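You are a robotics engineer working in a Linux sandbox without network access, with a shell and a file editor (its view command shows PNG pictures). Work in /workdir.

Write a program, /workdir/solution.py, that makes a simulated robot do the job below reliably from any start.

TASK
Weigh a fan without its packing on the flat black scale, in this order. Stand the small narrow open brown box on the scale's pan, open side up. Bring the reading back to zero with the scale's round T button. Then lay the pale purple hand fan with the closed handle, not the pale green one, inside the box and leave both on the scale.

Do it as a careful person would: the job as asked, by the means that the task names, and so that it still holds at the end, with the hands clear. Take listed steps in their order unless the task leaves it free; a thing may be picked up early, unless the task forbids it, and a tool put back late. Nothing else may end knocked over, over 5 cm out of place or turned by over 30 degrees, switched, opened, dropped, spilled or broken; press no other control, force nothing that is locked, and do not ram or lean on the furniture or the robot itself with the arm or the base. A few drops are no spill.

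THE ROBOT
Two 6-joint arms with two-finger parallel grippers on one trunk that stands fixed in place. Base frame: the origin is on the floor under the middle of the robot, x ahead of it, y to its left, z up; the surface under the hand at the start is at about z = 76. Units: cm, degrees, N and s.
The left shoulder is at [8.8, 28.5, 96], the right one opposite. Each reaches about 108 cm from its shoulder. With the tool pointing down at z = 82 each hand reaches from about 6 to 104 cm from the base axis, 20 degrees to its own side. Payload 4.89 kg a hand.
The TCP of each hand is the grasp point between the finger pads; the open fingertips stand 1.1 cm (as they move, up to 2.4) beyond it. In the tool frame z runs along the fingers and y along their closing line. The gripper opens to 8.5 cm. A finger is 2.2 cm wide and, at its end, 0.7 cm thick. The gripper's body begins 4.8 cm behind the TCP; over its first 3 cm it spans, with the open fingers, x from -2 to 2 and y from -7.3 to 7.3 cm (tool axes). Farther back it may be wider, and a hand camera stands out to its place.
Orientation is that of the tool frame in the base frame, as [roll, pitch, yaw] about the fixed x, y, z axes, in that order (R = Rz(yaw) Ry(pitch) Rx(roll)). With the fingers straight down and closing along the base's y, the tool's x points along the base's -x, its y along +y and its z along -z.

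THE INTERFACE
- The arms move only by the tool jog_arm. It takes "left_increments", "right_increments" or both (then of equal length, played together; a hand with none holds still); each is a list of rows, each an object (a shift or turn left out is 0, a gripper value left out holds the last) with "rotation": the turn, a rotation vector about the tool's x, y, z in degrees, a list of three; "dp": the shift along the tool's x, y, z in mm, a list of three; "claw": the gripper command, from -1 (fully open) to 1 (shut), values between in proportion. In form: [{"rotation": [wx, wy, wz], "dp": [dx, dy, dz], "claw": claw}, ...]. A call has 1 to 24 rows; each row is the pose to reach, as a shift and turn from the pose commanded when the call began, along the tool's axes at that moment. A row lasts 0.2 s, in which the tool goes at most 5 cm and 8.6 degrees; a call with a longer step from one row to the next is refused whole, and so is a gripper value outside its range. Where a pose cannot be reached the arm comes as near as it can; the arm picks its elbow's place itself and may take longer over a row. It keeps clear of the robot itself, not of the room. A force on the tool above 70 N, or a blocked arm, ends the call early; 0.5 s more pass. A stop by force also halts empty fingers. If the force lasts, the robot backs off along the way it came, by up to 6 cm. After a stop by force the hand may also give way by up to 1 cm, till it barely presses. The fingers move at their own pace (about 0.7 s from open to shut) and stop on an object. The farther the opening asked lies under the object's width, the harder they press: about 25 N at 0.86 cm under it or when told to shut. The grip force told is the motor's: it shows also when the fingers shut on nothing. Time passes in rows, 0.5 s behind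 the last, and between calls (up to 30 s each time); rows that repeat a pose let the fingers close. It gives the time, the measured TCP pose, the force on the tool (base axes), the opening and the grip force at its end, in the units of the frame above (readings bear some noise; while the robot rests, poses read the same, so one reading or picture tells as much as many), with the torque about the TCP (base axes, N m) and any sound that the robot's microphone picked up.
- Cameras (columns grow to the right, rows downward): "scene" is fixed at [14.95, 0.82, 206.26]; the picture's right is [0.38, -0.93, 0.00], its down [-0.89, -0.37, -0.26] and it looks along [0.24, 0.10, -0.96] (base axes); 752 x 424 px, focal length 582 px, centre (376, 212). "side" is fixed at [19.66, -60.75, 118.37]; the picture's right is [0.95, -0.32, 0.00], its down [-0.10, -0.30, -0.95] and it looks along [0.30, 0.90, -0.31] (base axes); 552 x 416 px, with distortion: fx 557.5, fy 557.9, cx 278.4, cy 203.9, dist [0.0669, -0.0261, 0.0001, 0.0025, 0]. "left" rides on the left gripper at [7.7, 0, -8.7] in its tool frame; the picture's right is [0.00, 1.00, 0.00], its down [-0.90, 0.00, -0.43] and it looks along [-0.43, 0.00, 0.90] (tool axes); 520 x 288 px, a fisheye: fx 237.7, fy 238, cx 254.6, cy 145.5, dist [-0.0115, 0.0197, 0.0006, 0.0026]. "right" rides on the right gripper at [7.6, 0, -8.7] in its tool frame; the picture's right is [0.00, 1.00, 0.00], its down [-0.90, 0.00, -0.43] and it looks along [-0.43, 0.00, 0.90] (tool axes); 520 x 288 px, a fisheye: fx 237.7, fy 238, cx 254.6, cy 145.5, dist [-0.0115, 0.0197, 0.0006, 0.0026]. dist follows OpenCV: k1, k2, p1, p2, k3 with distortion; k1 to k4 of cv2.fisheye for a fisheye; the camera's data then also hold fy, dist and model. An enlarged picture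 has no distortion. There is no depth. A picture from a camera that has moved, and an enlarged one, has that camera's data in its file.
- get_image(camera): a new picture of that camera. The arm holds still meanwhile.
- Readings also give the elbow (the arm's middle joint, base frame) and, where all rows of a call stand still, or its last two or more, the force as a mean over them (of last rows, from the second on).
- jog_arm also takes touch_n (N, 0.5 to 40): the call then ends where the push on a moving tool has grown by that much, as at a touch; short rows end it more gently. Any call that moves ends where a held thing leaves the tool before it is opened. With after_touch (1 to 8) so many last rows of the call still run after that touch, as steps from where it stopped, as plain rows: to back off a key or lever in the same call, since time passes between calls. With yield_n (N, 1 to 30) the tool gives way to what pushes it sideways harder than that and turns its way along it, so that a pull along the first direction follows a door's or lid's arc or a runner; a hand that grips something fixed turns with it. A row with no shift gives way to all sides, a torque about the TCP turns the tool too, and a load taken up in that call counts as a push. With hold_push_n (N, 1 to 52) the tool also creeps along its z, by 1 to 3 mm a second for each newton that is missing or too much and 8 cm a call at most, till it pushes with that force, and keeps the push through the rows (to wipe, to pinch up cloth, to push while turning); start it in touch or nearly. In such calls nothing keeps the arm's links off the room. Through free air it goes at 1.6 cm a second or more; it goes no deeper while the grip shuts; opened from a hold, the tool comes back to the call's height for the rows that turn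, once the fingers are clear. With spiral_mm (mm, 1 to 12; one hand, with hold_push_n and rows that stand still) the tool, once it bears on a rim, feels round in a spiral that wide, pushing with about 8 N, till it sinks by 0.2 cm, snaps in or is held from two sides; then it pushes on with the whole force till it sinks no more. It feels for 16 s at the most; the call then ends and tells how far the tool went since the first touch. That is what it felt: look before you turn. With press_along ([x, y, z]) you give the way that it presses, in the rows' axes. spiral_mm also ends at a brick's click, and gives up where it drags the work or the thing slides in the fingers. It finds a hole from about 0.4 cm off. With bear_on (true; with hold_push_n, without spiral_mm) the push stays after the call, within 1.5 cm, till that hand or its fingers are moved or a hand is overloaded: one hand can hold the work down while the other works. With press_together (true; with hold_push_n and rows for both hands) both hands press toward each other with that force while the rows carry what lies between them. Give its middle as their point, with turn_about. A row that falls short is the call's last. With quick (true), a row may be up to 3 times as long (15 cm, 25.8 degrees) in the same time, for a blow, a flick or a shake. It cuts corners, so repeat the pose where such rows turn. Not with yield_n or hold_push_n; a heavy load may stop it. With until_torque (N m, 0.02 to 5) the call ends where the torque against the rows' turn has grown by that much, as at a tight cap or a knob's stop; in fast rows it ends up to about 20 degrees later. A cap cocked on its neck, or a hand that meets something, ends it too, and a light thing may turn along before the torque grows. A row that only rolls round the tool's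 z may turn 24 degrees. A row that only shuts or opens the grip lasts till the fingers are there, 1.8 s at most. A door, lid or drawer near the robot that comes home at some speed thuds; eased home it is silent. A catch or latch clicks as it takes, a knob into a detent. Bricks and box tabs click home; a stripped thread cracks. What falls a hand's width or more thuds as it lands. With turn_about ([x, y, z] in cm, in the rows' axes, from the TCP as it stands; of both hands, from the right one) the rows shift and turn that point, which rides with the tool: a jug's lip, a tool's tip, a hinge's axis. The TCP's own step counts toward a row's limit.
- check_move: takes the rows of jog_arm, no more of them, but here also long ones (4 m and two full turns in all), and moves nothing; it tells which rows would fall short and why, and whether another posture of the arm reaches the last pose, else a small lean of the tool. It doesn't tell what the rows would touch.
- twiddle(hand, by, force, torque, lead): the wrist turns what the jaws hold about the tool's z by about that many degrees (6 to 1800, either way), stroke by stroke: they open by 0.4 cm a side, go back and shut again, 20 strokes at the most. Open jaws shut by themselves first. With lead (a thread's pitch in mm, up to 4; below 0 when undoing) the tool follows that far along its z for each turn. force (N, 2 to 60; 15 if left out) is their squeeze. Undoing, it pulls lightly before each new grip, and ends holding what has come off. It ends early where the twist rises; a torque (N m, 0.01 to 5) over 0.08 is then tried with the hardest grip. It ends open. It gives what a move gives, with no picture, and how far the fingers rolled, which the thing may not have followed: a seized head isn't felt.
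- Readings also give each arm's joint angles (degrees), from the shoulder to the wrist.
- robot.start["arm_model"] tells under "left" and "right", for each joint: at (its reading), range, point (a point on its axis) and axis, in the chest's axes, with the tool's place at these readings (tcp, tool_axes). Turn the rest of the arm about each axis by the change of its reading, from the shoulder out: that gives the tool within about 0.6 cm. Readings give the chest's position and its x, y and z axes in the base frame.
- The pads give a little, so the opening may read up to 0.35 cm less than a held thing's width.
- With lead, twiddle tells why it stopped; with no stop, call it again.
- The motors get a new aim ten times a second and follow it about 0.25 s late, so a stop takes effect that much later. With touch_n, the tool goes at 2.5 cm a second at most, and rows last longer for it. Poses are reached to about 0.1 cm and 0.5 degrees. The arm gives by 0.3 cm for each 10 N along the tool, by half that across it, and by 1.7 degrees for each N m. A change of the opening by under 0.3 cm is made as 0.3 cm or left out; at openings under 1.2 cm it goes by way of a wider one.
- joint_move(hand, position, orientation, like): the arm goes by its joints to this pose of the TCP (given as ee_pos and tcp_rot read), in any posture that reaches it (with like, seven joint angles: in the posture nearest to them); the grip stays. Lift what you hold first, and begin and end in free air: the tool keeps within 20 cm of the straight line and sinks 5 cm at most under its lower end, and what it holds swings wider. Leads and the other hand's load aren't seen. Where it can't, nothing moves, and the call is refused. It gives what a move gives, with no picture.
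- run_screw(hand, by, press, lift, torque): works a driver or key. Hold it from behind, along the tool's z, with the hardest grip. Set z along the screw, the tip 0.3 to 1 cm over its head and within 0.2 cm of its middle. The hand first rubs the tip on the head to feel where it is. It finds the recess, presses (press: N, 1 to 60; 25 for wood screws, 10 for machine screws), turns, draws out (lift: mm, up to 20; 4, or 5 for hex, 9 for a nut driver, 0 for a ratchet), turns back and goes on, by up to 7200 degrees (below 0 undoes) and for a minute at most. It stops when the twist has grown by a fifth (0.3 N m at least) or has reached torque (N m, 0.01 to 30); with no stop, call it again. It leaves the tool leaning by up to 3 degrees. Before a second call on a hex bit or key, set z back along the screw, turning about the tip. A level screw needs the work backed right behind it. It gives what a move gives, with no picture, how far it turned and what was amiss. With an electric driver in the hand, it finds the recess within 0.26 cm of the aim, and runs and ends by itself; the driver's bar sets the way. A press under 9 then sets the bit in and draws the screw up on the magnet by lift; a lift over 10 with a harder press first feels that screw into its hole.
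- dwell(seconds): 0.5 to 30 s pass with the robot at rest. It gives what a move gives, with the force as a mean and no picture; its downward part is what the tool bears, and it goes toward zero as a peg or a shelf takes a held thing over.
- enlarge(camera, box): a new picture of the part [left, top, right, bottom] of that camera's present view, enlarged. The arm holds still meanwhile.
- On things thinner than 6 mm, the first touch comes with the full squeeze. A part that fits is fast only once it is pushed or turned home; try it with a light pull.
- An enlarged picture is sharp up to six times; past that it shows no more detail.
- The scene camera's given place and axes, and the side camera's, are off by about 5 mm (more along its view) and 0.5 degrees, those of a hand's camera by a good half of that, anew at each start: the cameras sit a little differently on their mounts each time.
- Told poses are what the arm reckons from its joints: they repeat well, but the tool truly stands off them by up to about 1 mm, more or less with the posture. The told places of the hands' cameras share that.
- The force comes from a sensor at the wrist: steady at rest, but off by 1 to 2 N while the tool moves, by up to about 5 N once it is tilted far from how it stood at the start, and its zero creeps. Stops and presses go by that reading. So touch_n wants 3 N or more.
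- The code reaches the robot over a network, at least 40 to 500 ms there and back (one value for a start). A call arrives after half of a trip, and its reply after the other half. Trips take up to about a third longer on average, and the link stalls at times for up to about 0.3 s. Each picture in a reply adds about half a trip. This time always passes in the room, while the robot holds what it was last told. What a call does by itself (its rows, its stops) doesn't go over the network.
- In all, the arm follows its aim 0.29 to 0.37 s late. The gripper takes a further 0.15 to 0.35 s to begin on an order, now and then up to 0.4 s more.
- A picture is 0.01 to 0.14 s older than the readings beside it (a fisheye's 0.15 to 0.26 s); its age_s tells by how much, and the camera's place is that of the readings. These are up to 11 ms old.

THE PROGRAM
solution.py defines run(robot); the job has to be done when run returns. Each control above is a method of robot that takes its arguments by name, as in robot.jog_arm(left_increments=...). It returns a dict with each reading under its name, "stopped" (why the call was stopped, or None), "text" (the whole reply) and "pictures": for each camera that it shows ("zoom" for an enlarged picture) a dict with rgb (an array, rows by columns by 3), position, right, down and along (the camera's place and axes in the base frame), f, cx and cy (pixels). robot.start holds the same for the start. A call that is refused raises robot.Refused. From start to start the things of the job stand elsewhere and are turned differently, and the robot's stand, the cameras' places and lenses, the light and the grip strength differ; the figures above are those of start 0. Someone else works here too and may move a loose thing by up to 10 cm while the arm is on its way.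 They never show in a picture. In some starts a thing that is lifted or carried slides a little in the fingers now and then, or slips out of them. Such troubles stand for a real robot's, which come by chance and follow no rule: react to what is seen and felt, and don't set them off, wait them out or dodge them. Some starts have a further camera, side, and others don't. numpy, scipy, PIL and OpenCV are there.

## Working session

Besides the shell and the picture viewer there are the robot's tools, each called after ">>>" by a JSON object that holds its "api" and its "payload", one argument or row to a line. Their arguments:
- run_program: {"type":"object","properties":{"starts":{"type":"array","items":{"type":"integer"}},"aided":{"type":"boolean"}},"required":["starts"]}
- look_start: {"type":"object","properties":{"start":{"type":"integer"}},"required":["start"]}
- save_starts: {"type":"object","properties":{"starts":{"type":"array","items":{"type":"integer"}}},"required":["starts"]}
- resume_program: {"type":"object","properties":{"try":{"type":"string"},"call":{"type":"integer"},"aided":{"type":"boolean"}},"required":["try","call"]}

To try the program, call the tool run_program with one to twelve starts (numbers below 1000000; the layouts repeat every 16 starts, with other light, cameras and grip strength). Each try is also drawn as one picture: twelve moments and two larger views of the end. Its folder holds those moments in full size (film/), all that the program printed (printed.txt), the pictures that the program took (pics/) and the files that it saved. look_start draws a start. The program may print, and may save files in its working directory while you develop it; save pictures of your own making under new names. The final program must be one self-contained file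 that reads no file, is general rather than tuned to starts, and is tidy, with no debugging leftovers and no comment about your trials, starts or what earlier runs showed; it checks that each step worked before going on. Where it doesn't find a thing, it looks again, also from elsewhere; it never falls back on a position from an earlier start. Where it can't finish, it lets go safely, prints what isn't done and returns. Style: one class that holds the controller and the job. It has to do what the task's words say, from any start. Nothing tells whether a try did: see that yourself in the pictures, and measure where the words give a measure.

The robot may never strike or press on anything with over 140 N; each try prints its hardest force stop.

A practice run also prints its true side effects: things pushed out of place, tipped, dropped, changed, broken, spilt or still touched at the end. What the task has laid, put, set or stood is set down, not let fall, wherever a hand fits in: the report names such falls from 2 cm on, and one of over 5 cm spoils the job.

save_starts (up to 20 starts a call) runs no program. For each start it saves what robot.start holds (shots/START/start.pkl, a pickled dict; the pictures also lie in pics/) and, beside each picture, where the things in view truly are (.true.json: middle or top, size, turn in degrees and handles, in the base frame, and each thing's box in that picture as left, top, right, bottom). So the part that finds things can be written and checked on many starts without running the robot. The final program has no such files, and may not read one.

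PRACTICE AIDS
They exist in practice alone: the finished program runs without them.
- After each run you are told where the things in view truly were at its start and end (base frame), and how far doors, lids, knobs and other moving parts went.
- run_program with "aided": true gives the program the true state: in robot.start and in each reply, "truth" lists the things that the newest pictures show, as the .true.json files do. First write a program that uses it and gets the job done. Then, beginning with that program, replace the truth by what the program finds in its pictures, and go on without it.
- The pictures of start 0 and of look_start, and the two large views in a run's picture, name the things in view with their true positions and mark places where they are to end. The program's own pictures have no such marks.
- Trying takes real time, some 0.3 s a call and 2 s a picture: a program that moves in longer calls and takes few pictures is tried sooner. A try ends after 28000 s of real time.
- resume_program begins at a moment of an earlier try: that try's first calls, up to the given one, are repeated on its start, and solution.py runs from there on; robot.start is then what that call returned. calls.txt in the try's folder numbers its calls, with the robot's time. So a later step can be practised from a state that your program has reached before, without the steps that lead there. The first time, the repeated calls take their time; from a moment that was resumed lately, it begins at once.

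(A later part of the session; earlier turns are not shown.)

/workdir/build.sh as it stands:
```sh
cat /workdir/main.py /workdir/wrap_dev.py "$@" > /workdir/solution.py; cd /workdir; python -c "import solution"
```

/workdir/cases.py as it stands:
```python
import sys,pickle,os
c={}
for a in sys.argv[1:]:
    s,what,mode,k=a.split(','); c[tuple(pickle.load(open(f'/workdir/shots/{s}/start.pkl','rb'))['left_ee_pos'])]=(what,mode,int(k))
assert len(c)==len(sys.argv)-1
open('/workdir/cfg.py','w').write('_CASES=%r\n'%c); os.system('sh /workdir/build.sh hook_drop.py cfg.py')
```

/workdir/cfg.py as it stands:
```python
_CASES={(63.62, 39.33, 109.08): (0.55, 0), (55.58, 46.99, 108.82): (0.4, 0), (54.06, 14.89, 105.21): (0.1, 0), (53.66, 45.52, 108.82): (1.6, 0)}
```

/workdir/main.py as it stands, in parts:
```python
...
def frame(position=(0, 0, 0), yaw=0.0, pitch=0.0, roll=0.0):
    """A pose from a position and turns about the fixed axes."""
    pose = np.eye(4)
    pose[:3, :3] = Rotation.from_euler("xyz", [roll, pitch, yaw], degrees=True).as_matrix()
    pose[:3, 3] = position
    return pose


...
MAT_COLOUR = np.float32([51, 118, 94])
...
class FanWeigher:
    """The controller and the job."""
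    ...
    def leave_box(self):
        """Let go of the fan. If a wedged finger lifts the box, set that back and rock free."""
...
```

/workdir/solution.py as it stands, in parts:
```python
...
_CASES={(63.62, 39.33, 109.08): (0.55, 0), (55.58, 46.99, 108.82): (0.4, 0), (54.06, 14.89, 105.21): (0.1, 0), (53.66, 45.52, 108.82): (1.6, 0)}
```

>>> {"api": "run_program", "payload": {
  "starts": [1,2,3,4],
  "aided": true
}}

```text
start 1: the program ran to its end; ended at 174 s after 107 calls; force stops 0; side effects: none; picture: runs/023_start1/film.png
truly, at the start (base frame, cm): fan box middle [36.2, 34.6, 79.5], turned 25.0 degrees; bench scale pan top [65.8, -5.0, 77.8], turned -90.0 degrees; bench scale tare button middle [55.4, -10.5, 77.9], slid to -0.0 (shut 0.0, open 0.2); finished fan middle [66.0, 12.6, 79.2], turned -176.0 degrees; fan box top [36.2, 34.6, 76.1], turned 25.0 degrees; vane wheel middle [76.0, 48.0, 98.5], turned to 0.0 degrees (shut 0.0, open 360.0); bench scale middle [64.0, -5.0, 76.9], turned -90.0 degrees; green fan power button middle [60.1, 29.0, 79.4], slid to -0.0 (shut 0.0, open 0.1); handle cover middle [61.1, 29.0, 79.0], turned 180.0 degrees; lot card middle [58.0, -25.0, 76.1], turned -90.0 degrees; finished fan middle [64.0, 29.0, 79.2], turned 180.0 degrees; rubber stamp middle [71.0, -22.0, 79.9], turned -90.0 degrees; purple fan power button middle [62.1, 12.4, 79.4], slid to -0.0 (shut 0.0, open 0.1); handle cover middle [63.1, 12.4, 79.0], turned -176.0 degrees; air tester switch middle [65.6, 65.0, 81.1], turned to 0.0 degrees (shut 0.0, open 90.0); zero key middle [53.8, 64.5, 78.5], slid to -0.0 (shut 0.0, open 0.2)
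truly, at the end (base frame, cm): fan box middle [65.8, -4.7, 81.3], turned 0.0 degrees; bench scale pan top [65.8, -5.0, 77.8], turned -90.0 degrees; bench scale tare button middle [55.4, -10.5, 77.9], slid to -0.0 (shut 0.0, open 0.2); finished fan middle [66.0, -5.4, 81.4], turned -89.0 degrees; fan box top [65.8, -4.7, 77.9], turned 0.0 degrees; purple fan power button middle [66.0, -9.3, 81.6], slid to -0.0 (shut 0.0, open 0.1); handle cover middle [66.0, -8.3, 81.1], turned -89.0 degrees; bench scale middle [64.0, -5.0, 76.9], turned -90.0 degrees; rubber stamp middle [71.0, -22.0, 79.9], turned -90.0 degrees; lot card middle [58.0, -25.0, 76.1], turned -90.0 degrees; green fan power button middle [60.1, 29.0, 79.4], slid to -0.0 (shut 0.0, open 0.1); handle cover middle [61.1, 29.0, 79.0], turned 180.0 degrees; finished fan middle [64.0, 29.0, 79.2], turned 180.0 degrees; ink pad middle [69.0, -40.0, 76.8], turned -90.0 degrees; box lid middle [91.0, 17.0, 77.0], turned -90.0 degrees
truly, parts that move: bench scale tare button slides from 0 (shut) to 2 (open) mm: -0 at the start, -0 to 1.6 on the way, -0 at the end; vane wheel turns from 0 (shut) to 360 (open) degrees: 0 at the start, 0 to 0 on the way, 0 at the end; green fan power button slides from 0 (shut) to 1 (open) mm: -0 at the start, -0 to -0 on the way, -0 at the end; purple fan power button slides from 0 (shut) to 1 (open) mm: -0 at the start, -0 to -0 on the way, -0 at the end; air tester switch turns from 0 (shut) to 90 (open) degrees: 0 at the start, 0 to 0 on the way, 0 at the end; zero key slides from 0 (shut) to 2 (open) mm: -0 at the start, -0 to -0 on the way, -0 at the end; count key slides from 0 (shut) to 2 (open) mm: -0 at the start, -0 to -0 on the way, -0 at the end; fan impeller turns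 from 0 (shut) to 360 (open) degrees: -0 at the start, -7.6 to -0 on the way, -7.6 at the end
Trouble: the box isn't where it was seen.
mode (0.55, 0) early 0.29110306258897367
Done.
t 173.0 108 calls

start 2: the program ran to its end; ended at 149 s after 94 calls; force stops 0; side effects: none; picture: runs/023_start2/film.png
truly, at the start (base frame, cm): fan box middle [45.1, 37.4, 79.5], turned -156.0 degrees; bench scale pan top [65.8, 0.0, 77.8], turned -90.0 degrees; bench scale tare button middle [55.4, -5.5, 77.9], slid to -0.0 (shut 0.0, open 0.2); finished fan middle [66.0, 17.6, 79.2], turned -176.0 degrees; fan box top [45.1, 37.4, 76.1], turned -156.0 degrees; vane wheel middle [76.0, 53.0, 98.5], turned to 0.0 degrees (shut 0.0, open 360.0); bench scale middle [64.0, 0.0, 76.9], turned -90.0 degrees; green fan power button middle [60.1, 34.0, 79.4], slid to -0.0 (shut 0.0, open 0.1); handle cover middle [61.1, 34.0, 79.0], turned 180.0 degrees; finished fan middle [64.0, 34.0, 79.2], turned 180.0 degrees; rubber stamp middle [71.0, -17.0, 79.9], turned -90.0 degrees; handle cover middle [63.1, 17.4, 79.0], turned -176.0 degrees; lot card middle [58.0, -20.0, 76.1], turned -90.0 degrees; air tester switch middle [65.6, 70.0, 81.1], turned to 0.0 degrees (shut 0.0, open 90.0); zero key middle [53.8, 69.5, 78.5], slid to -0.0 (shut 0.0, open 0.2); count key middle [53.8, 73.6, 78.5], slid to -0.0 (shut 0.0, open 0.2)
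truly, at the end (base frame, cm): fan box middle [65.8, 0.2, 81.3], turned -180.0 degrees; bench scale pan top [65.8, 0.0, 77.8], turned -90.0 degrees; bench scale tare button middle [55.4, -5.5, 77.9], slid to -0.0 (shut 0.0, open 0.2); finished fan middle [65.9, -0.4, 81.4], turned -89.0 degrees; fan box top [65.8, 0.2, 77.9], turned -180.0 degrees; handle cover middle [65.9, -3.3, 81.1], turned -89.0 degrees; fan impeller middle [65.8, 4.6, 80.5], turned to -7.6 degrees (shut 0.0, open 360.0); bench scale middle [64.0, 0.0, 76.9], turned -90.0 degrees; rubber stamp middle [71.0, -17.0, 79.9], turned -90.0 degrees; lot card middle [58.0, -20.0, 76.1], turned -90.0 degrees; green fan power button middle [60.1, 34.0, 79.4], slid to -0.0 (shut 0.0, open 0.1); handle cover middle [61.1, 34.0, 79.0], turned 180.0 degrees; finished fan middle [64.0, 34.0, 79.2], turned 180.0 degrees; box lid middle [91.0, 22.0, 77.0], turned -90.0 degrees
truly, parts that move: bench scale tare button slides from 0 (shut) to 2 (open) mm: -0 at the start, -0 to 1.6 on the way, -0 at the end; vane wheel turns from 0 (shut) to 360 (open) degrees: 0 at the start, 0 to 0 on the way, 0 at the end; green fan power button slides from 0 (shut) to 1 (open) mm: -0 at the start, -0 to -0 on the way, -0 at the end; air tester switch turns from 0 (shut) to 90 (open) degrees: 0 at the start, 0 to 0 on the way, 0 at the end; zero key slides from 0 (shut) to 2 (open) mm: -0 at the start, -0 to -0 on the way, -0 at the end; count key slides from 0 (shut) to 2 (open) mm: -0 at the start, -0 to -0 on the way, -0 at the end; fan impeller turns from 0 (shut) to 360 (open) degrees: -0 at the start, -7.6 to -0 on the way, -7.6 at the end; purple fan power button slides from 0 (shut) to 1 (open) mm: -0 at the start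, -0 to -0 on the way, -0 at the end
mode (0.4, 0) early 0.17594126524797105
Done.
t 148.2 95 calls

start 3: the program ran to its end; ended at 127 s after 91 calls; force stops 0; side effects: none; picture: runs/023_start3/film.png
truly, at the start (base frame, cm): fan box middle [35.1, -6.3, 79.5], turned 2.0 degrees; bench scale pan top [65.8, -5.0, 77.8], turned -90.0 degrees; bench scale tare button middle [55.4, -10.5, 77.9], slid to -0.0 (shut 0.0, open 0.2); finished fan middle [66.0, 12.6, 79.2], turned -176.0 degrees; fan box top [35.1, -6.3, 76.1], turned 2.0 degrees; purple fan power button middle [62.1, 12.4, 79.4], slid to -0.0 (shut 0.0, open 0.1); handle cover middle [63.1, 12.4, 79.0], turned -176.0 degrees; handle cover middle [61.1, 29.0, 79.0], turned 180.0 degrees; finished fan middle [64.0, 29.0, 79.2], turned 180.0 degrees; ink pad middle [69.0, -40.0, 76.8], turned -90.0 degrees; bench scale middle [64.0, -5.0, 76.9], turned -90.0 degrees; rubber stamp middle [71.0, -22.0, 79.9], turned -90.0 degrees; lot card middle [58.0, -25.0, 76.1], turned -90.0 degrees; vane wheel middle [76.0, 48.0, 98.5], turned to 0.0 degrees (shut 0.0, open 360.0)
truly, at the end (base frame, cm): fan box middle [66.0, -5.0, 81.3], turned 0.0 degrees; bench scale pan top [65.8, -5.0, 77.8], turned -90.0 degrees; bench scale tare button middle [55.4, -10.5, 77.9], slid to -0.0 (shut 0.0, open 0.2); finished fan middle [65.9, -5.2, 81.4], turned -89.0 degrees; fan box top [66.0, -5.0, 77.9], turned 0.0 degrees; purple fan power button middle [66.0, -9.1, 81.6], slid to -0.0 (shut 0.0, open 0.1); handle cover middle [66.0, -8.0, 81.1], turned -89.0 degrees; bench scale middle [64.0, -5.0, 76.9], turned -90.0 degrees; rubber stamp middle [71.0, -22.0, 79.9], turned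 -90.0 degrees; lot card middle [58.0, -25.0, 76.1], turned -90.0 degrees; handle cover middle [61.1, 29.0, 79.0], turned 180.0 degrees; finished fan middle [64.0, 29.0, 79.2], turned 180.0 degrees; ink pad middle [69.0, -40.0, 76.8], turned -90.0 degrees; box lid middle [91.0, 17.0, 77.0], turned -90.0 degrees
truly, parts that move: bench scale tare button slides from 0 (shut) to 2 (open) mm: -0 at the start, -0 to 1.5 on the way, -0 at the end; purple fan power button slides from 0 (shut) to 1 (open) mm: -0 at the start, -0 to -0 on the way, -0 at the end; vane wheel turns from 0 (shut) to 360 (open) degrees: 0 at the start, 0 to 0 on the way, 0 at the end; green fan power button slides from 0 (shut) to 1 (open) mm: -0 at the start, -0 to -0 on the way, -0 at the end; fan impeller turns from 0 (shut) to 360 (open) degrees: -0 at the start, -7.2 to -0 on the way, -7.2 at the end; fan impeller turns from 0 (shut) to 360 (open) degrees: -0 at the start, -0 to -0 on the way, 0 at the end; fan impeller turns from 0 (shut) to 360 (open) degrees: 0 at the start, 0 to 0 on the way, 0 at the end; fan impeller turns from 0 (shut) to 360 (open) degrees: 0 at the start, 0 to 0 on the way, 0 at the end
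mode (0.1, 0) early 2.247907768148181
Done.
t 126.3 92 calls

start 4: the program ran to its end; ended at 161 s after 108 calls; force stops 0; side effects: none; picture: runs/023_start4/film.png
truly, at the start (base frame, cm): fan box middle [36.5, 32.0, 79.5], turned -152.0 degrees; bench scale pan top [70.8, -5.0, 77.8], turned -90.0 degrees; bench scale tare button middle [60.4, -10.5, 77.9], slid to -0.0 (shut 0.0, open 0.2); finished fan middle [71.0, 12.6, 79.2], turned -176.0 degrees; fan box top [36.5, 32.0, 76.1], turned -152.0 degrees; vane wheel middle [81.0, 48.0, 98.5], turned to 0.0 degrees (shut 0.0, open 360.0); bench scale middle [69.0, -5.0, 76.9], turned -90.0 degrees; purple fan power button middle [67.1, 12.4, 79.4], slid to -0.0 (shut 0.0, open 0.1); handle cover middle [68.1, 12.4, 79.0], turned -176.0 degrees; green fan power button middle [65.1, 29.0, 79.4], slid to -0.0 (shut 0.0, open 0.1); lot card middle [63.0, -25.0, 76.1], turned -90.0 degrees; zero key middle [58.8, 64.5, 78.5], slid to -0.0 (shut 0.0, open 0.2); handle cover middle [66.1, 29.0, 79.0], turned 180.0 degrees; rubber stamp middle [76.0, -22.0, 79.9], turned -90.0 degrees; air tester switch middle [70.6, 65.0, 81.1], turned to 0.0 degrees (shut 0.0, open 90.0); finished fan middle [69.0, 29.0, 79.2], turned 180.0 degrees
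truly, at the end (base frame, cm): fan box middle [70.8, -5.9, 81.3], turned -179.0 degrees; bench scale pan top [70.8, -5.0, 77.8], turned -90.0 degrees; bench scale tare button middle [60.4, -10.5, 77.9], slid to -0.0 (shut 0.0, open 0.2); finished fan middle [70.9, -6.6, 81.4], turned -89.0 degrees; fan box top [70.8, -5.9, 77.9], turned -179.0 degrees; purple fan power button middle [70.9, -10.5, 81.6], slid to -0.0 (shut 0.0, open 0.1); handle cover middle [70.9, -9.5, 81.1], turned -89.0 degrees; fan impeller middle [70.8, -1.6, 80.5], turned to -7.6 degrees (shut 0.0, open 360.0); bench scale middle [69.0, -5.0, 76.9], turned -90.0 degrees; rubber stamp middle [76.0, -22.0, 79.9], turned -90.0 degrees; lot card middle [63.0, -25.0, 76.1], turned -90.0 degrees; green fan power button middle [65.1, 29.0, 79.4], slid to -0.0 (shut 0.0, open 0.1); handle cover middle [66.1, 29.0, 79.0], turned 180.0 degrees; finished fan middle [69.0, 29.0, 79.2], turned 180.0 degrees; fan impeller middle [74.0, 29.0, 78.3], turned to 0.0 degrees (shut 0.0, open 360.0); box lid middle [96.0, 17.0, 77.0], turned -90.0 degrees
truly, parts that move: bench scale tare button slides from 0 (shut) to 2 (open) mm: -0 at the start, -0 to 1.5 on the way, -0 at the end; vane wheel turns from 0 (shut) to 360 (open) degrees: 0 at the start, 0 to 0 on the way, 0 at the end; purple fan power button slides from 0 (shut) to 1 (open) mm: -0 at the start, -0 to -0 on the way, -0 at the end; green fan power button slides from 0 (shut) to 1 (open) mm: -0 at the start, -0 to -0 on the way, -0 at the end; zero key slides from 0 (shut) to 2 (open) mm: -0 at the start, -0 to -0 on the way, -0 at the end; air tester switch turns from 0 (shut) to 90 (open) degrees: 0 at the start, 0 to 0 on the way, 0 at the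 end; count key slides from 0 (shut) to 2 (open) mm: -0 at the start, -0 to -0 on the way, -0 at the end; fan impeller turns from 0 (shut) to 360 (open) degrees: 0 at the start, -7.6 to 0 on the way, -7.6 at the end
Trouble: the box isn't where it was seen.
mode (1.6, 0) early 0.19838736619600184
Done.
t 160.6 109 calls
```

```bash
cd /workdir && python summ.py 023
```

```text
1 S1.00 T.96 F.96 B1.00 o.86 S1.00 !!confirm !!pick F.98 B1.00 o.87 S1.00 cB1.00 L0.02 F.97 B1.00 o.86 S.99 cS.96 L-0.18 z.94/120 cF.94 h.97t1 h.97t0 cB.99 L0.29 F.74 F.91 B1.00 o1.70 S1.00 z.59/148
2 S1.00 T.96 F.98 B1.00 o.82 S1.00 cB1.00 L0.06 F.96 B1.00 o.71 S.99 cS.96 L-0.18 z.94/111 cF.97 h.97t1 h.96t1 cB.98 L0.18 F.69 F.83 F.84 TUMBF0.79 t1 B1.00 o1.66 S1.00 z.61/65
3 S1.00 T.97 F.99 B1.00 o.67 S1.00 cB1.00 L0.06 F.95 B1.00 o.73 S.99 cS.93 L-0.16 z.94/122 cF.97 h.97t1 h.94t2 cB.98 L2.25 F.74 F.89 B1.00 o1.73 S.99 z.58/144
4 S1.00 T.94 F1.00 B1.00 o.83 S1.00 !!confirm !!pick F.98 B1.00 o.78 S1.00 cB1.00 L0.72 F.99 B1.00 o.83 S.99 cS.99 L-0.12 z.94/123 cF.97 h.95t0 h.95t0 cB.97 L0.20 F.71 F.87 B1.00 o1.84 S1.00 z.59/157
```

```bash
cd /workdir && cat > exp2.py <<'E'

def run(robot):
    w=FanWeigher(robot)
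    w.camera_shift=np.array([-0.21,-0.32,-0.02])
    w.seen={'scale':frame((63.97,-9.86,76),0),'box':frame((65.77,-9.97,77.8),90.4),'purple fan':frame((65.8,-5.92,78.2),-90)}
    w.stood=w.tared=True
    w.leave_box()
    w.run()
E
cat main.py exp2.py > solution.py
```

```text
(no output)
```

>>> {"api": "resume_program", "payload": {
  "try": "019_start123",
  "call": 90
}}

```text
start 123: the program ran to its end; ended at 173 s after 28 calls; force stops 0; side effects: none; picture: runs/024_start123/film.png
truly, at the start (base frame, cm): fan box middle [41.9, -9.0, 79.5], turned 75.0 degrees; bench scale pan top [65.8, -10.0, 77.8], turned -90.0 degrees; bench scale tare button middle [55.4, -15.5, 77.9], slid to -0.0 (shut 0.0, open 0.2); finished fan middle [66.0, 7.6, 79.2], turned -176.0 degrees; fan box top [41.9, -9.0, 76.1], turned 75.0 degrees; rubber stamp middle [71.0, -27.0, 79.9], turned -90.0 degrees; ink pad middle [69.0, -45.0, 76.8], turned -90.0 degrees; lot card middle [58.0, -30.0, 76.1], turned -90.0 degrees; purple fan power button middle [62.1, 7.4, 79.4], slid to -0.0 (shut 0.0, open 0.1); handle cover middle [61.1, 24.0, 79.0], turned 180.0 degrees; handle cover middle [63.1, 7.4, 79.0], turned -176.0 degrees; finished fan middle [64.0, 24.0, 79.2], turned 180.0 degrees; fan impeller middle [71.0, 8.0, 78.3], turned to -0.0 degrees (shut 0.0, open 360.0); shipping carton middle [101.2, -28.5, 85.5], turned -90.0 degrees; bench scale middle [64.0, -10.0, 76.9], turned -90.0 degrees
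truly, at the end (base frame, cm): fan box middle [65.9, -10.4, 81.3], turned 0.0 degrees; bench scale pan top [65.8, -10.0, 77.8], turned -90.0 degrees; bench scale tare button middle [55.4, -15.5, 77.9], slid to -0.0 (shut 0.0, open 0.2); finished fan middle [66.0, -11.1, 81.4], turned -90.0 degrees; fan box top [65.9, -10.4, 77.9], turned 0.0 degrees; purple fan power button middle [66.0, -15.0, 81.6], slid to -0.0 (shut 0.0, open 0.1); handle cover middle [66.0, -14.0, 81.1], turned -90.0 degrees; bench scale middle [64.0, -10.0, 76.9], turned -90.0 degrees; rubber stamp middle [71.0, -27.0, 79.9], turned -90.0 degrees; lot card middle [58.0, -30.0, 76.1], turned -90.0 degrees; handle cover middle [61.1, 24.0, 79.0], turned 180.0 degrees; ink pad middle [69.0, -45.0, 76.8], turned -90.0 degrees; finished fan middle [64.0, 24.0, 79.2], turned 180.0 degrees
truly, parts that move: bench scale tare button slides from 0 (shut) to 2 (open) mm: -0 at the start, -0 to 1.5 on the way, -0 at the end; purple fan power button slides from 0 (shut) to 1 (open) mm: -0 at the start, -0 to -0 on the way, -0 at the end; fan impeller turns from 0 (shut) to 360 (open) degrees: -0 at the start, -7.3 to -0 on the way, -4.1 at the end; green fan power button slides from 0 (shut) to 1 (open) mm: -0 at the start, -0 to -0 on the way, -0 at the end
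Trouble: the box didn't stay in place as the fingers left it.
Done.
```

```bash
cd /workdir && cp main.py old/main_v8.py && python summ.py 016 017 018 | cut -c1-150; python cases.py 20,box,across,3 21,fan,across,6 22,fan,down,1 23,fan,rim,3 24,fan,across,10 25,box,none,0 26,box,none,1 && cat >> solution.py <<'E'
_H1=_HOOK
def _HOOK(p,name,kw):
    what,mode,k=_CASES[min(_CASES,key=lambda c:norm(np.array(c)-p.start['left_ee_pos']))]
    if mode!='none': return _H1(p,name,kw)
    p.blank=k
_dev=FanWeigher.develop
def _develop(self,raw,camera,mat):
    b=self.robot.__dict__.get('blank')
    if camera=='scene' and b is not None and (b or self.overview is None):
        raw=dict(raw,rgb=np.uint8(raw['rgb']*0+MAT_COLOUR))
    return _dev(self,raw,camera,mat)
FanWeigher.develop=_develop
E
python -c "import solution"
```

```text
26 DROP0 [70.7,-5.0,81.3],-180.0,0 [72.2,10.2,79.2],-165.0,0 F.94 B1.00 o.73 S.99 gFF cS.97 L-0.19 gTF cF.99 h.96t0 h.93t1 cB.98 L0.13 F.69 F.87 B1.00
27 DROP0 [65.9,-9.9,81.3],0.0,0 [67.2,6.7,79.2],-172.0,0 F.95 B.98 o.74 S.99 gFF cS.99 L-0.16 gTF cF.98 h.98t1 h.98t0 cB.97 L0.22 F.72 F.88 B1.00 o1.7
28 DROP6 [70.8,-5.1,81.3],-180.0,0 [65.5,11.3,78.2],-175.0,88 F.31 F.28 F.30 TUMBF0.88 t87 B1.00 o.78 S.98 cF.91 L0.39 ASIDE F.89 B1.00 o.69 S.99 gTF 
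29 DROP1 [70.9,-5.1,81.3],0.0,0 [71.6,9.0,79.2],-159.0,0 F.87 B1.00 o.82 S1.00 gFF cS.94 L-0.15 gTF cF.99 h.96t0 h.96t0 cB.98 L0.17 F.69 F.83 F.84 TUM
30 DROP6 [60.5,-9.8,81.3],-180.0,0 [60.7,-2.5,88.0],-127.0,0 F.18 F.34 F.03 TUMBF0.78 t0 B.97 o1.26 S.99 cF.99 L0.61 ASIDE F1.00 B1.00 o.82 S1.00 gFF 
31 DROP0 [71.0,-0.1,81.3],180.0,0 [72.3,16.6,79.2],-172.0,0 F.94 B1.00 o.73 S1.00 gFF cS.97 L-0.17 gTF cF.97 h.97t1 h.92t1 cB.98 L0.19 F.71 F.86 B1.00
32 DROP5 [60.9,-0.2,81.3],-2.0,0 [56.7,16.9,78.2],-177.0,88 F.28 F.24 F.26 TUMBF0.90 t89 B1.00 o.82 S.99 cF.90 L0.31 ASIDE F.89 B1.00 o.77 S.99 z.94/6
33 DROP7 [65.7,-4.6,81.3],-1.0,0 [65.5,0.8,88.0],-121.0,0 F.21 F.34 F.13 TUMBF0.81 t0 B.99 o2.04 S1.00 cF.98 L0.25 ASIDE F.90 B1.00 o.78 S.99 z.93/66 
34 DROP3 [66.1,-0.7,81.3],179.0,0 [64.6,11.5,79.2],179.0,0 F.93 B1.00 o.75 S.99 z.94/139 cF.95 h.94t1 h.95t1 cB.98 L0.29 F.71 F.87 B1.00 o1.93 S.99 z.
35 DROP3 [65.7,-5.2,81.3],0.0,0 [62.7,11.2,78.2],-167.0,88 F.35 F.22 F.30 TUMBF0.87 t88 B1.00 o.80 S1.00 cF.91 L0.52 ASIDE F.91 B1.00 o.83 S.99 z.94/7
36 DROP7 [70.9,-4.7,81.3],176.0,0 [71.8,2.0,88.0],-132.0,0 F.32 F.28 F.21 TUMBF0.75 t0 B.97 o1.82 S1.00 cF.98 L0.28 ASIDE F.92 B1.00 o.82 S.99 z.95/51
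37 DROP8 [66.1,-4.8,81.3],-1.0,0 [65.9,0.0,88.0],-116.0,0 F.28 F.38 F.37 TUMBF0.83 t1 B.98 o2.34 S.99 cF.99 L-0.05 ASIDE F.95 B1.00 o.77 S.98 z.93/60 
38 DROP5 [71.1,-6.3,81.3],-1.0,0 [66.7,8.5,78.2],-179.0,88 F.34 F.30 F.29 TUMBF0.89 t88 B1.00 o.77 S.98 cF.90 !!set_aside F.94 B.98 o.80 S1.00 z.93/53
39 DROP9 [65.8,-0.2,81.3],180.0,0 [65.6,3.3,88.0],-106.0,0 F.27 F.40 F.39 TUMBF0.84 t1 B.97 o2.12 S.99 cF.98 L0.10 ASIDE F.86 B1.00 o.86 S1.00 z.93/89
40 DROP10 [66.3,-10.1,81.3],-2.0,0 [66.0,-9.5,81.4],-101.0,0 F.70 F.87 B1.00 o1.78 S.99 z.58/150
41 DROP11 [66.3,0.4,81.3],177.0,0 [66.6,0.1,81.4],-98.0,0 F.69 F.87 B1.00 o1.71 S.93 z.58/157
42 DROP4 [70.8,-4.9,81.3],-180.0,0 [70.8,-5.0,93.3],-89.0,0 L0.37 ASIDE F.98 B1.00 o.72 S1.00 z.93/76 cF.99 h.95t3 h.95t5 cB.98 L1.07 F.68 F.88 B1.00 
43 DROP1 [51.2,-9.7,80.8],0.0,27 [66.0,7.6,79.2],-176.0,0 F.99 B.20 B.48 B.54 TUMBB0.92 t28 o.86 S1.00 cB1.00 L0.24 F.97 B1.00 o.83 S.99 cS.96 L-0.17 
```

>>> {"api": "run_program", "payload": {
  "starts": [20,21,22,23,24,25,26],
  "aided": true
}}

```text
start 20: the program ran to its end; ended at 195 s after 114 calls; force stops 0; side effects: box was dropped, not set down; fan box was let fall 6 cm into its place; picture: runs/025_start20/film.png
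truly, at the start (base frame, cm): fan box middle [36.5, 32.0, 79.5], turned -152.0 degrees; bench scale pan top [70.8, -5.0, 77.8], turned -90.0 degrees; bench scale tare button middle [60.4, -10.5, 77.9], slid to -0.0 (shut 0.0, open 0.2); finished fan middle [71.0, 12.6, 79.2], turned -176.0 degrees; fan box top [36.5, 32.0, 76.1], turned -152.0 degrees; green fan power button middle [65.1, 29.0, 79.4], slid to -0.0 (shut 0.0, open 0.1); vane wheel middle [81.0, 48.0, 98.5], turned to 0.0 degrees (shut 0.0, open 360.0); handle cover middle [66.1, 29.0, 79.0], turned 180.0 degrees; bench scale middle [69.0, -5.0, 76.9], turned -90.0 degrees; finished fan middle [69.0, 29.0, 79.2], turned 180.0 degrees; lot card middle [63.0, -25.0, 76.1], turned -90.0 degrees; rubber stamp middle [76.0, -22.0, 79.9], turned -90.0 degrees; handle cover middle [68.1, 12.4, 79.0], turned -176.0 degrees; zero key middle [58.8, 64.5, 78.5], slid to -0.0 (shut 0.0, open 0.2); air tester switch middle [70.6, 65.0, 81.1], turned to 0.0 degrees (shut 0.0, open 90.0); count key middle [58.8, 68.6, 78.5], slid to -0.0 (shut 0.0, open 0.2)
truly, at the end (base frame, cm): fan box middle [70.8, -5.3, 81.3], turned -179.0 degrees; bench scale pan top [70.8, -5.0, 77.8], turned -90.0 degrees; bench scale tare button middle [60.4, -10.5, 77.9], slid to -0.0 (shut 0.0, open 0.2); finished fan middle [70.9, -6.1, 81.4], turned -89.0 degrees; fan box top [70.8, -5.3, 77.9], turned -179.0 degrees; purple fan power button middle [70.9, -10.0, 81.6], slid to -0.0 (shut 0.0, open 0.1); handle cover middle [70.9, -8.9, 81.1], turned -89.0 degrees; bench scale middle [69.0, -5.0, 76.9], turned -90.0 degrees; rubber stamp middle [76.0, -22.0, 79.9], turned -90.0 degrees; lot card middle [63.0, -25.0, 76.1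], turned -90.0 degrees; green fan power button middle [65.1, 29.0, 79.4], slid to -0.0 (shut 0.0, open 0.1); handle cover middle [66.1, 29.0, 79.0], turned 180.0 degrees; finished fan middle [69.0, 29.0, 79.2], turned 180.0 degrees; box lid middle [96.0, 17.0, 77.0], turned -90.0 degrees
truly, parts that move: bench scale tare button slides from 0 (shut) to 2 (open) mm: -0 at the start, -0 to 1.5 on the way, -0 at the end; green fan power button slides from 0 (shut) to 1 (open) mm: -0 at the start, -0 to -0 on the way, -0 at the end; vane wheel turns from 0 (shut) to 360 (open) degrees: 0 at the start, 0 to 0 on the way, 0 at the end; zero key slides from 0 (shut) to 2 (open) mm: -0 at the start, -0 to -0 on the way, -0 at the end; air tester switch turns from 0 (shut) to 90 (open) degrees: 0 at the start, 0 to 0 on the way, 0 at the end; count key slides from 0 (shut) to 2 (open) mm: -0 at the start, -0 to -0 on the way, -0 at the end; purple fan power button slides from 0 (shut) to 1 (open) mm: -0 at the start, -0 to -0 on the way, -0 at the end; fan impeller turns from 0 (shut) to 360 (open) degrees: -0 at the start, -7.3 to -0 on the way, -7.3 at the end
Trouble: the box slipped out of the fingers.
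Done.
t 193.3 115 calls

start 21: the program ran to its end; ended at 325 s after 182 calls; force stops 0; side effects: none; picture: runs/025_start21/film.png
truly, at the start (base frame, cm): fan box middle [39.4, -0.1, 79.5], turned 134.0 degrees; bench scale pan top [65.8, -5.0, 77.8], turned -90.0 degrees; bench scale tare button middle [55.4, -10.5, 77.9], slid to -0.0 (shut 0.0, open 0.2); finished fan middle [66.0, 12.6, 79.2], turned -176.0 degrees; fan box top [39.4, -0.1, 76.1], turned 134.0 degrees; lot card middle [58.0, -25.0, 76.1], turned -90.0 degrees; vane wheel middle [76.0, 48.0, 98.5], turned to 0.0 degrees (shut 0.0, open 360.0); green fan power button middle [60.0, 29.0, 79.4], slid to -0.0 (shut 0.0, open 0.1); handle cover middle [61.1, 29.0, 79.0], turned -180.0 degrees; rubber stamp middle [71.0, -22.0, 79.9], turned -90.0 degrees; finished fan middle [64.0, 29.0, 79.2], turned 180.0 degrees; ink pad middle [69.0, -40.0, 76.8], turned -90.0 degrees; purple fan power button middle [62.1, 12.4, 79.4], slid to -0.0 (shut 0.0, open 0.1); handle cover middle [63.1, 12.4, 79.0], turned -176.0 degrees; bench scale middle [64.0, -5.0, 76.9], turned -90.0 degrees; box lid middle [91.0, 17.0, 77.0], turned -90.0 degrees
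truly, at the end (base frame, cm): fan box middle [65.8, -5.4, 81.3], turned 1.0 degrees; bench scale pan top [65.8, -5.0, 77.8], turned -90.0 degrees; bench scale tare button middle [55.4, -10.5, 77.9], slid to -0.0 (shut 0.0, open 0.2); finished fan middle [65.9, -6.1, 81.4], turned -88.0 degrees; fan box top [65.8, -5.4, 77.9], turned 1.0 degrees; purple fan power button middle [66.0, -10.1, 81.6], slid to -0.0 (shut 0.0, open 0.1); handle cover middle [66.0, -9.0, 81.1], turned -88.0 degrees; bench scale middle [64.0, -5.0, 76.9], turned -90.0 degrees; rubber stamp middle [71.0, -22.0, 79.9], turned -90.0 degrees; lot card middle [58.0, -25.0, 76.1], turned -90.0 degrees; green fan power button middle [60.0, 29.0, 79.4], slid to -0.0 (shut 0.0, open 0.1); handle cover middle [61.1, 29.0, 79.0], turned -180.0 degrees; finished fan middle [64.0, 29.0, 79.2], turned 180.0 degrees; ink pad middle [69.0, -40.0, 76.8], turned -90.0 degrees; box lid middle [91.0, 17.0, 77.0], turned -90.0 degrees
truly, parts that move: bench scale tare button slides from 0 (shut) to 2 (open) mm: -0 at the start, -0 to 1.6 on the way, -0 at the end; vane wheel turns from 0 (shut) to 360 (open) degrees: 0 at the start, 0 to 0 on the way, 0 at the end; green fan power button slides from 0 (shut) to 1 (open) mm: -0 at the start, -0 to -0 on the way, -0 at the end; purple fan power button slides from 0 (shut) to 1 (open) mm: -0 at the start, -0 to -0 on the way, -0 at the end; fan impeller turns from 0 (shut) to 360 (open) degrees: -0 at the start, -4.4 to 2.4 on the way, -4.4 at the end; fan impeller turns from 0 (shut) to 360 (open) degrees: -0 at the start, -0 to -0 on the way, -0 at the end; fan impeller turns from 0 (shut) to 360 (open) degrees: 0 at the start, 0 to 0 on the way, 0 at the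 end; fan impeller turns from 0 (shut) to 360 (open) degrees: -0 at the start, -0 to -0 on the way, -0 at the end
Trouble: the purple fan slipped out of the fingers.
Done.
t 323.4 183 calls

start 22: the program ran to its end; ended at 157 s after 104 calls; force stops 0; side effects: none; picture: runs/025_start22/film.png
truly, at the start (base frame, cm): fan box middle [44.7, 17.2, 79.5], turned 65.0 degrees; bench scale pan top [70.8, -5.0, 77.8], turned -90.0 degrees; bench scale tare button middle [60.4, -10.5, 77.9], slid to -0.0 (shut 0.0, open 0.2); finished fan middle [71.0, 12.6, 79.2], turned -176.0 degrees; fan box top [44.7, 17.2, 76.1], turned 65.0 degrees; green fan power button middle [65.0, 29.0, 79.4], slid to -0.0 (shut 0.0, open 0.1); handle cover middle [66.1, 29.0, 79.0], turned -180.0 degrees; vane wheel middle [81.0, 48.0, 98.5], turned to 0.0 degrees (shut 0.0, open 360.0); finished fan middle [69.0, 29.0, 79.2], turned 180.0 degrees; purple fan power button middle [67.1, 12.4, 79.4], slid to -0.0 (shut 0.0, open 0.1); handle cover middle [68.1, 12.4, 79.0], turned -176.0 degrees; zero key middle [58.8, 64.5, 78.5], slid to -0.0 (shut 0.0, open 0.2); bench scale middle [69.0, -5.0, 76.9], turned -90.0 degrees; air tester switch middle [70.6, 65.0, 81.1], turned to 0.0 degrees (shut 0.0, open 90.0); lot card middle [63.0, -25.0, 76.1], turned -90.0 degrees; tally counter middle [60.0, 67.0, 77.1], turned -90.0 degrees
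truly, at the end (base frame, cm): fan box middle [70.9, -4.4, 81.3], turned 0.0 degrees; bench scale pan top [70.8, -5.0, 77.8], turned -90.0 degrees; bench scale tare button middle [60.4, -10.5, 77.9], slid to -0.0 (shut 0.0, open 0.2); finished fan middle [71.0, -3.7, 81.4], turned -89.0 degrees; fan box top [70.9, -4.4, 77.9], turned 0.0 degrees; purple fan power button middle [71.0, -7.6, 81.6], slid to -0.0 (shut 0.0, open 0.1); handle cover middle [71.0, -6.5, 81.1], turned -89.0 degrees; bench scale middle [69.0, -5.0, 76.9], turned -90.0 degrees; rubber stamp middle [76.0, -22.0, 79.9], turned -90.0 degrees; lot card middle [63.0, -25.0, 76.1], turned -90.0 degrees; green fan power button middle [65.0, 29.0, 79.4], slid to -0.0 (shut 0.0, open 0.1); handle cover middle [66.1, 29.0, 79.0], turned -180.0 degrees; finished fan middle [69.0, 29.0, 79.2], turned 180.0 degrees; box lid middle [96.0, 17.0, 77.0], turned -90.0 degrees
truly, parts that move: bench scale tare button slides from 0 (shut) to 2 (open) mm: -0 at the start, -0 to 1.6 on the way, -0 at the end; green fan power button slides from 0 (shut) to 1 (open) mm: -0 at the start, -0 to -0 on the way, -0 at the end; vane wheel turns from 0 (shut) to 360 (open) degrees: 0 at the start, 0 to 0 on the way, 0 at the end; purple fan power button slides from 0 (shut) to 1 (open) mm: -0 at the start, -0 to -0 on the way, -0 at the end; zero key slides from 0 (shut) to 2 (open) mm: -0 at the start, -0 to -0 on the way, -0 at the end; air tester switch turns from 0 (shut) to 90 (open) degrees: 0 at the start, 0 to 0 on the way, 0 at the end; count key slides from 0 (shut) to 2 (open) mm: -0 at the start, -0 to -0 on the way, -0 at the end; fan impeller turns from 0 (shut) to 360 (open) degrees: -0 at the start,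 -7.5 to -0 on the way, -7.5 at the end
Trouble: the box isn't where it was seen.
Trouble: the purple fan slipped out of the fingers.
Done.
t 156.2 105 calls

start 23: the program ran to its end; ended at 210 s after 126 calls; force stops 0; side effects: none; picture: runs/025_start23/film.png
truly, at the start (base frame, cm): fan box middle [34.0, 26.5, 79.5], turned -125.0 degrees; bench scale pan top [65.8, 0.0, 77.8], turned -90.0 degrees; bench scale tare button middle [55.4, -5.5, 77.9], slid to -0.0 (shut 0.0, open 0.2); finished fan middle [66.0, 17.6, 79.2], turned -176.0 degrees; fan box top [34.0, 26.5, 76.1], turned -125.0 degrees; rubber stamp middle [71.0, -17.0, 79.9], turned -90.0 degrees; lot card middle [58.0, -20.0, 76.1], turned -90.0 degrees; vane wheel middle [76.0, 53.0, 98.5], turned to 0.0 degrees (shut 0.0, open 360.0); bench scale middle [64.0, 0.0, 76.9], turned -90.0 degrees; green fan power button middle [60.1, 34.0, 79.4], slid to -0.0 (shut 0.0, open 0.1); handle cover middle [61.1, 34.0, 79.0], turned 180.0 degrees; finished fan middle [64.0, 34.0, 79.2], turned 180.0 degrees; ink pad middle [69.0, -35.0, 76.8], turned -90.0 degrees; fan impeller middle [69.0, 34.0, 78.3], turned to 0.0 degrees (shut 0.0, open 360.0); purple fan power button middle [62.1, 17.4, 79.4], slid to -0.0 (shut 0.0, open 0.1); handle cover middle [63.1, 17.4, 79.0], turned -176.0 degrees
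truly, at the end (base frame, cm): fan box middle [65.8, -0.3, 81.3], turned -179.0 degrees; bench scale pan top [65.8, 0.0, 77.8], turned -90.0 degrees; bench scale tare button middle [55.4, -5.5, 77.9], slid to -0.0 (shut 0.0, open 0.2); finished fan middle [65.9, -1.1, 81.4], turned -89.0 degrees; fan box top [65.8, -0.3, 77.9], turned -179.0 degrees; purple fan power button middle [66.0, -5.0, 81.6], slid to -0.0 (shut 0.0, open 0.1); handle cover middle [66.0, -3.9, 81.1], turned -89.0 degrees; fan impeller middle [65.8, 4.0, 80.5], turned to -7.5 degrees (shut 0.0, open 360.0); bench scale middle [64.0, 0.0, 76.9], turned -90.0 degrees; rubber stamp middle [71.0, -17.0, 79.9], turned -90.0 degrees; lot card middle [58.0, -20.0, 76.1], turned -90.0 degrees; green fan power button middle [60.1, 34.0, 79.4], slid to -0.0 (shut 0.0, open 0.1); handle cover middle [61.1, 34.0, 79.0], turned 180.0 degrees; finished fan middle [64.0, 34.0, 79.2], turned 180.0 degrees; fan impeller middle [69.0, 34.0, 78.3], turned to 0.0 degrees (shut 0.0, open 360.0)
truly, parts that move: bench scale tare button slides from 0 (shut) to 2 (open) mm: -0 at the start, -0 to 1.5 on the way, -0 at the end; vane wheel turns from 0 (shut) to 360 (open) degrees: 0 at the start, 0 to 0 on the way, 0 at the end; green fan power button slides from 0 (shut) to 1 (open) mm: -0 at the start, -0 to -0 on the way, -0 at the end; fan impeller turns from 0 (shut) to 360 (open) degrees: 0 at the start, -7.5 to 0 on the way, -7.5 at the end; purple fan power button slides from 0 (shut) to 1 (open) mm: -0 at the start, -0 to -0 on the way, -0 at the end; zero key slides from 0 (shut) to 2 (open) mm: -0 at the start, -0 to -0 on the way, -0 at the end; fan impeller turns from 0 (shut) to 360 (open) degrees: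 0 at the start, 0 to 0 on the way, 0 at the end; air tester switch turns from 0 (shut) to 90 (open) degrees: 0 at the start, 0 to 0 on the way, 0 at the end
Trouble: the fan met the rim of the box.
Done.
t 209.2 127 calls

start 24: the program ran to its end; ended at 262 s after 160 calls; force stops 0; side effects: none; picture: runs/025_start24/film.png
truly, at the start (base frame, cm): fan box middle [38.4, 27.1, 79.5], turned 66.0 degrees; bench scale pan top [65.8, -10.0, 77.8], turned -90.0 degrees; bench scale tare button middle [55.4, -15.5, 77.9], slid to -0.0 (shut 0.0, open 0.2); finished fan middle [66.0, 7.6, 79.2], turned -176.0 degrees; fan box top [38.4, 27.1, 76.1], turned 66.0 degrees; bench scale middle [64.0, -10.0, 76.9], turned -90.0 degrees; vane wheel middle [76.0, 43.0, 98.5], turned to 0.0 degrees (shut 0.0, open 360.0); purple fan power button middle [62.1, 7.4, 79.4], slid to -0.0 (shut 0.0, open 0.1); handle cover middle [63.1, 7.4, 79.0], turned -176.0 degrees; lot card middle [58.0, -30.0, 76.1], turned -90.0 degrees; rubber stamp middle [71.0, -27.0, 79.9], turned -90.0 degrees; green fan power button middle [60.1, 24.0, 79.4], slid to -0.0 (shut 0.0, open 0.1); handle cover middle [61.1, 24.0, 79.0], turned 180.0 degrees; finished fan middle [64.0, 24.0, 79.2], turned 180.0 degrees; zero key middle [53.8, 59.5, 78.5], slid to -0.0 (shut 0.0, open 0.2); air tester switch middle [65.6, 60.0, 81.1], turned to 0.0 degrees (shut 0.0, open 90.0)
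truly, at the end (base frame, cm): fan box middle [65.9, -9.9, 81.3], turned -3.0 degrees; bench scale pan top [65.8, -10.0, 77.8], turned -90.0 degrees; bench scale tare button middle [55.4, -15.5, 77.9], slid to -0.0 (shut 0.0, open 0.2); finished fan middle [65.9, -10.6, 81.4], turned -92.0 degrees; fan box top [65.9, -9.9, 77.9], turned -3.0 degrees; purple fan power button middle [65.8, -14.5, 81.6], slid to -0.0 (shut 0.0, open 0.1); handle cover middle [65.8, -13.5, 81.1], turned -92.0 degrees; bench scale middle [64.0, -10.0, 76.9], turned -90.0 degrees; rubber stamp middle [71.0, -27.0, 79.9], turned -90.0 degrees; lot card middle [58.0, -30.0, 76.1], turned -90.0 degrees; green fan power button middle [60.1, 24.0, 79.4], slid to -0.0 (shut 0.0, open 0.1); handle cover middle [61.1, 24.0, 79.0], turned 180.0 degrees; ink pad middle [69.0, -45.0, 76.8], turned -90.0 degrees; finished fan middle [64.0, 24.0, 79.2], turned 180.0 degrees; box lid middle [91.0, 12.0, 77.0], turned -90.0 degrees
truly, parts that move: bench scale tare button slides from 0 (shut) to 2 (open) mm: -0 at the start, -0 to 1.5 on the way, -0 at the end; vane wheel turns from 0 (shut) to 360 (open) degrees: 0 at the start, 0 to 0 on the way, 0 at the end; purple fan power button slides from 0 (shut) to 1 (open) mm: -0 at the start, -0 to -0 on the way, -0 at the end; green fan power button slides from 0 (shut) to 1 (open) mm: -0 at the start, -0 to -0 on the way, -0 at the end; zero key slides from 0 (shut) to 2 (open) mm: -0 at the start, -0 to -0 on the way, -0 at the end; air tester switch turns from 0 (shut) to 90 (open) degrees: 0 at the start, 0 to 0 on the way, 0 at the end; count key slides from 0 (shut) to 2 (open) mm: -0 at the start, -0 to -0 on the way, -0 at the end; fan impeller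 turns from 0 (shut) to 360 (open) degrees: -0 at the start, -5.2 to -0 on the way, -5.2 at the end
Trouble: the box isn't where it was seen.
Trouble: the purple fan slipped out of the fingers.
Done.
t 260.9 161 calls

start 25: the program ran to its end; ended at 180 s after 118 calls; force stops 0; side effects: none; picture: runs/025_start25/film.png
truly, at the start (base frame, cm): fan box middle [37.5, 5.9, 79.5], turned -111.0 degrees; bench scale pan top [65.8, 0.0, 77.8], turned -90.0 degrees; bench scale tare button middle [55.4, -5.5, 77.9], slid to -0.0 (shut 0.0, open 0.2); finished fan middle [66.0, 17.6, 79.2], turned -176.0 degrees; fan box top [37.5, 5.9, 76.1], turned -111.0 degrees; green fan power button middle [60.1, 34.0, 79.4], slid to -0.0 (shut 0.0, open 0.1); rubber stamp middle [71.0, -17.0, 79.9], turned -90.0 degrees; handle cover middle [61.1, 34.0, 79.0], turned 180.0 degrees; finished fan middle [64.0, 34.0, 79.2], turned 180.0 degrees; ink pad middle [69.0, -35.0, 76.8], turned -90.0 degrees; lot card middle [58.0, -20.0, 76.1], turned -90.0 degrees; purple fan power button middle [62.1, 17.4, 79.4], slid to -0.0 (shut 0.0, open 0.1); handle cover middle [63.1, 17.4, 79.0], turned -176.0 degrees; vane wheel middle [76.0, 53.0, 98.5], turned to 0.0 degrees (shut 0.0, open 360.0); bench scale middle [64.0, 0.0, 76.9], turned -90.0 degrees; shipping carton middle [101.2, -18.5, 85.5], turned -90.0 degrees
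truly, at the end (base frame, cm): fan box middle [65.8, -0.3, 81.3], turned -180.0 degrees; bench scale pan top [65.8, 0.0, 77.8], turned -90.0 degrees; bench scale tare button middle [55.4, -5.5, 77.9], slid to -0.0 (shut 0.0, open 0.2); finished fan middle [66.0, -1.0, 81.4], turned -90.0 degrees; fan box top [65.8, -0.3, 77.9], turned -180.0 degrees; purple fan power button middle [66.0, -4.9, 81.6], slid to -0.0 (shut 0.0, open 0.1); handle cover middle [66.0, -3.9, 81.1], turned -90.0 degrees; bench scale middle [64.0, 0.0, 76.9], turned -90.0 degrees; rubber stamp middle [71.0, -17.0, 79.9], turned -90.0 degrees; lot card middle [58.0, -20.0, 76.1], turned -90.0 degrees; handle cover middle [61.1, 34.0, 79.0], turned 180.0 degrees; finished fan middle [64.0, 34.0, 79.2], turned 180.0 degrees; box lid middle [91.0, 22.0, 77.0], turned -90.0 degrees
truly, parts that move: bench scale tare button slides from 0 (shut) to 2 (open) mm: -0 at the start, -0 to 1.5 on the way, -0 at the end; green fan power button slides from 0 (shut) to 1 (open) mm: -0 at the start, -0 to -0 on the way, -0 at the end; purple fan power button slides from 0 (shut) to 1 (open) mm: -0 at the start, -0 to -0 on the way, -0 at the end; vane wheel turns from 0 (shut) to 360 (open) degrees: 0 at the start, 0 to 0 on the way, 0 at the end; fan impeller turns from 0 (shut) to 360 (open) degrees: -0 at the start, -7.6 to -0 on the way, -7.6 at the end; fan impeller turns from 0 (shut) to 360 (open) degrees: -0 at the start, -0 to -0 on the way, -0 at the end; fan impeller turns from 0 (shut) to 360 (open) degrees: 0 at the start, 0 to 0 on the way, 0 at the end; fan impeller turns from 0 (shut) to 360 (open) degrees: -0 at the start, -0 to -0 on the way, -0 at the end
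Trouble: the box isn't where it was seen.
Done.
t 179.7 119 calls

start 26: the program ran to its end; ended at 162 s after 103 calls; force stops 0; side effects: none; picture: runs/025_start26/film.png
truly, at the start (base frame, cm): fan box middle [41.6, 1.4, 79.5], turned 161.0 degrees; bench scale pan top [70.8, -5.0, 77.8], turned -90.0 degrees; bench scale tare button middle [60.4, -10.5, 77.9], slid to -0.0 (shut 0.0, open 0.2); finished fan middle [71.0, 12.6, 79.2], turned -176.0 degrees; fan box top [41.6, 1.4, 76.1], turned 161.0 degrees; handle cover middle [66.1, 29.0, 79.0], turned 180.0 degrees; finished fan middle [69.0, 29.0, 79.2], turned 180.0 degrees; lot card middle [63.0, -25.0, 76.1], turned -90.0 degrees; handle cover middle [68.1, 12.4, 79.0], turned -176.0 degrees; rubber stamp middle [76.0, -22.0, 79.9], turned -90.0 degrees; bench scale middle [69.0, -5.0, 76.9], turned -90.0 degrees; fan impeller middle [76.0, 13.0, 78.3], turned to -0.0 degrees (shut 0.0, open 360.0); vane wheel middle [81.0, 48.0, 98.5], turned to 0.0 degrees (shut 0.0, open 360.0); ink pad middle [74.0, -40.0, 76.8], turned -90.0 degrees
truly, at the end (base frame, cm): fan box middle [70.7, -5.2, 81.3], turned -179.0 degrees; bench scale pan top [70.8, -5.0, 77.8], turned -90.0 degrees; bench scale tare button middle [60.4, -10.5, 77.9], slid to -0.0 (shut 0.0, open 0.2); finished fan middle [70.7, -5.9, 81.4], turned -89.0 degrees; fan box top [70.7, -5.2, 77.9], turned -179.0 degrees; purple fan power button middle [70.8, -9.9, 81.6], slid to -0.0 (shut 0.0, open 0.1); handle cover middle [70.8, -8.8, 81.1], turned -89.0 degrees; fan impeller middle [70.7, -0.9, 80.5], turned to -7.5 degrees (shut 0.0, open 360.0); bench scale middle [69.0, -5.0, 76.9], turned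 -90.0 degrees; rubber stamp middle [76.0, -22.0, 79.9], turned -90.0 degrees; lot card middle [63.0, -25.0, 76.1], turned -90.0 degrees; handle cover middle [66.1, 29.0, 79.0], turned 180.0 degrees; finished fan middle [69.0, 29.0, 79.2], turned 180.0 degrees; box lid middle [96.0, 17.0, 77.0], turned -90.0 degrees
truly, parts that move: bench scale tare button slides from 0 (shut) to 2 (open) mm: -0 at the start, -0 to 1.5 on the way, -0 at the end; fan impeller turns from 0 (shut) to 360 (open) degrees: -0 at the start, -7.5 to -0 on the way, -7.5 at the end; vane wheel turns from 0 (shut) to 360 (open) degrees: 0 at the start, 0 to 0 on the way, 0 at the end; purple fan power button slides from 0 (shut) to 1 (open) mm: -0 at the start, -0 to -0 on the way, -0 at the end; green fan power button slides from 0 (shut) to 1 (open) mm: -0 at the start, -0 to -0 on the way, -0 at the end; fan impeller turns from 0 (shut) to 360 (open) degrees: -0 at the start, -0 to -0 on the way, -0 at the end; fan impeller turns from 0 (shut) to 360 (open) degrees: 0 at the start, 0 to 0 on the way, 0 at the end; fan impeller turns from 0 (shut) to 360 (open) degrees: 0 at the start, 0 to 0 on the way, 0 at the end
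Done.
t 160.9 104 calls
```

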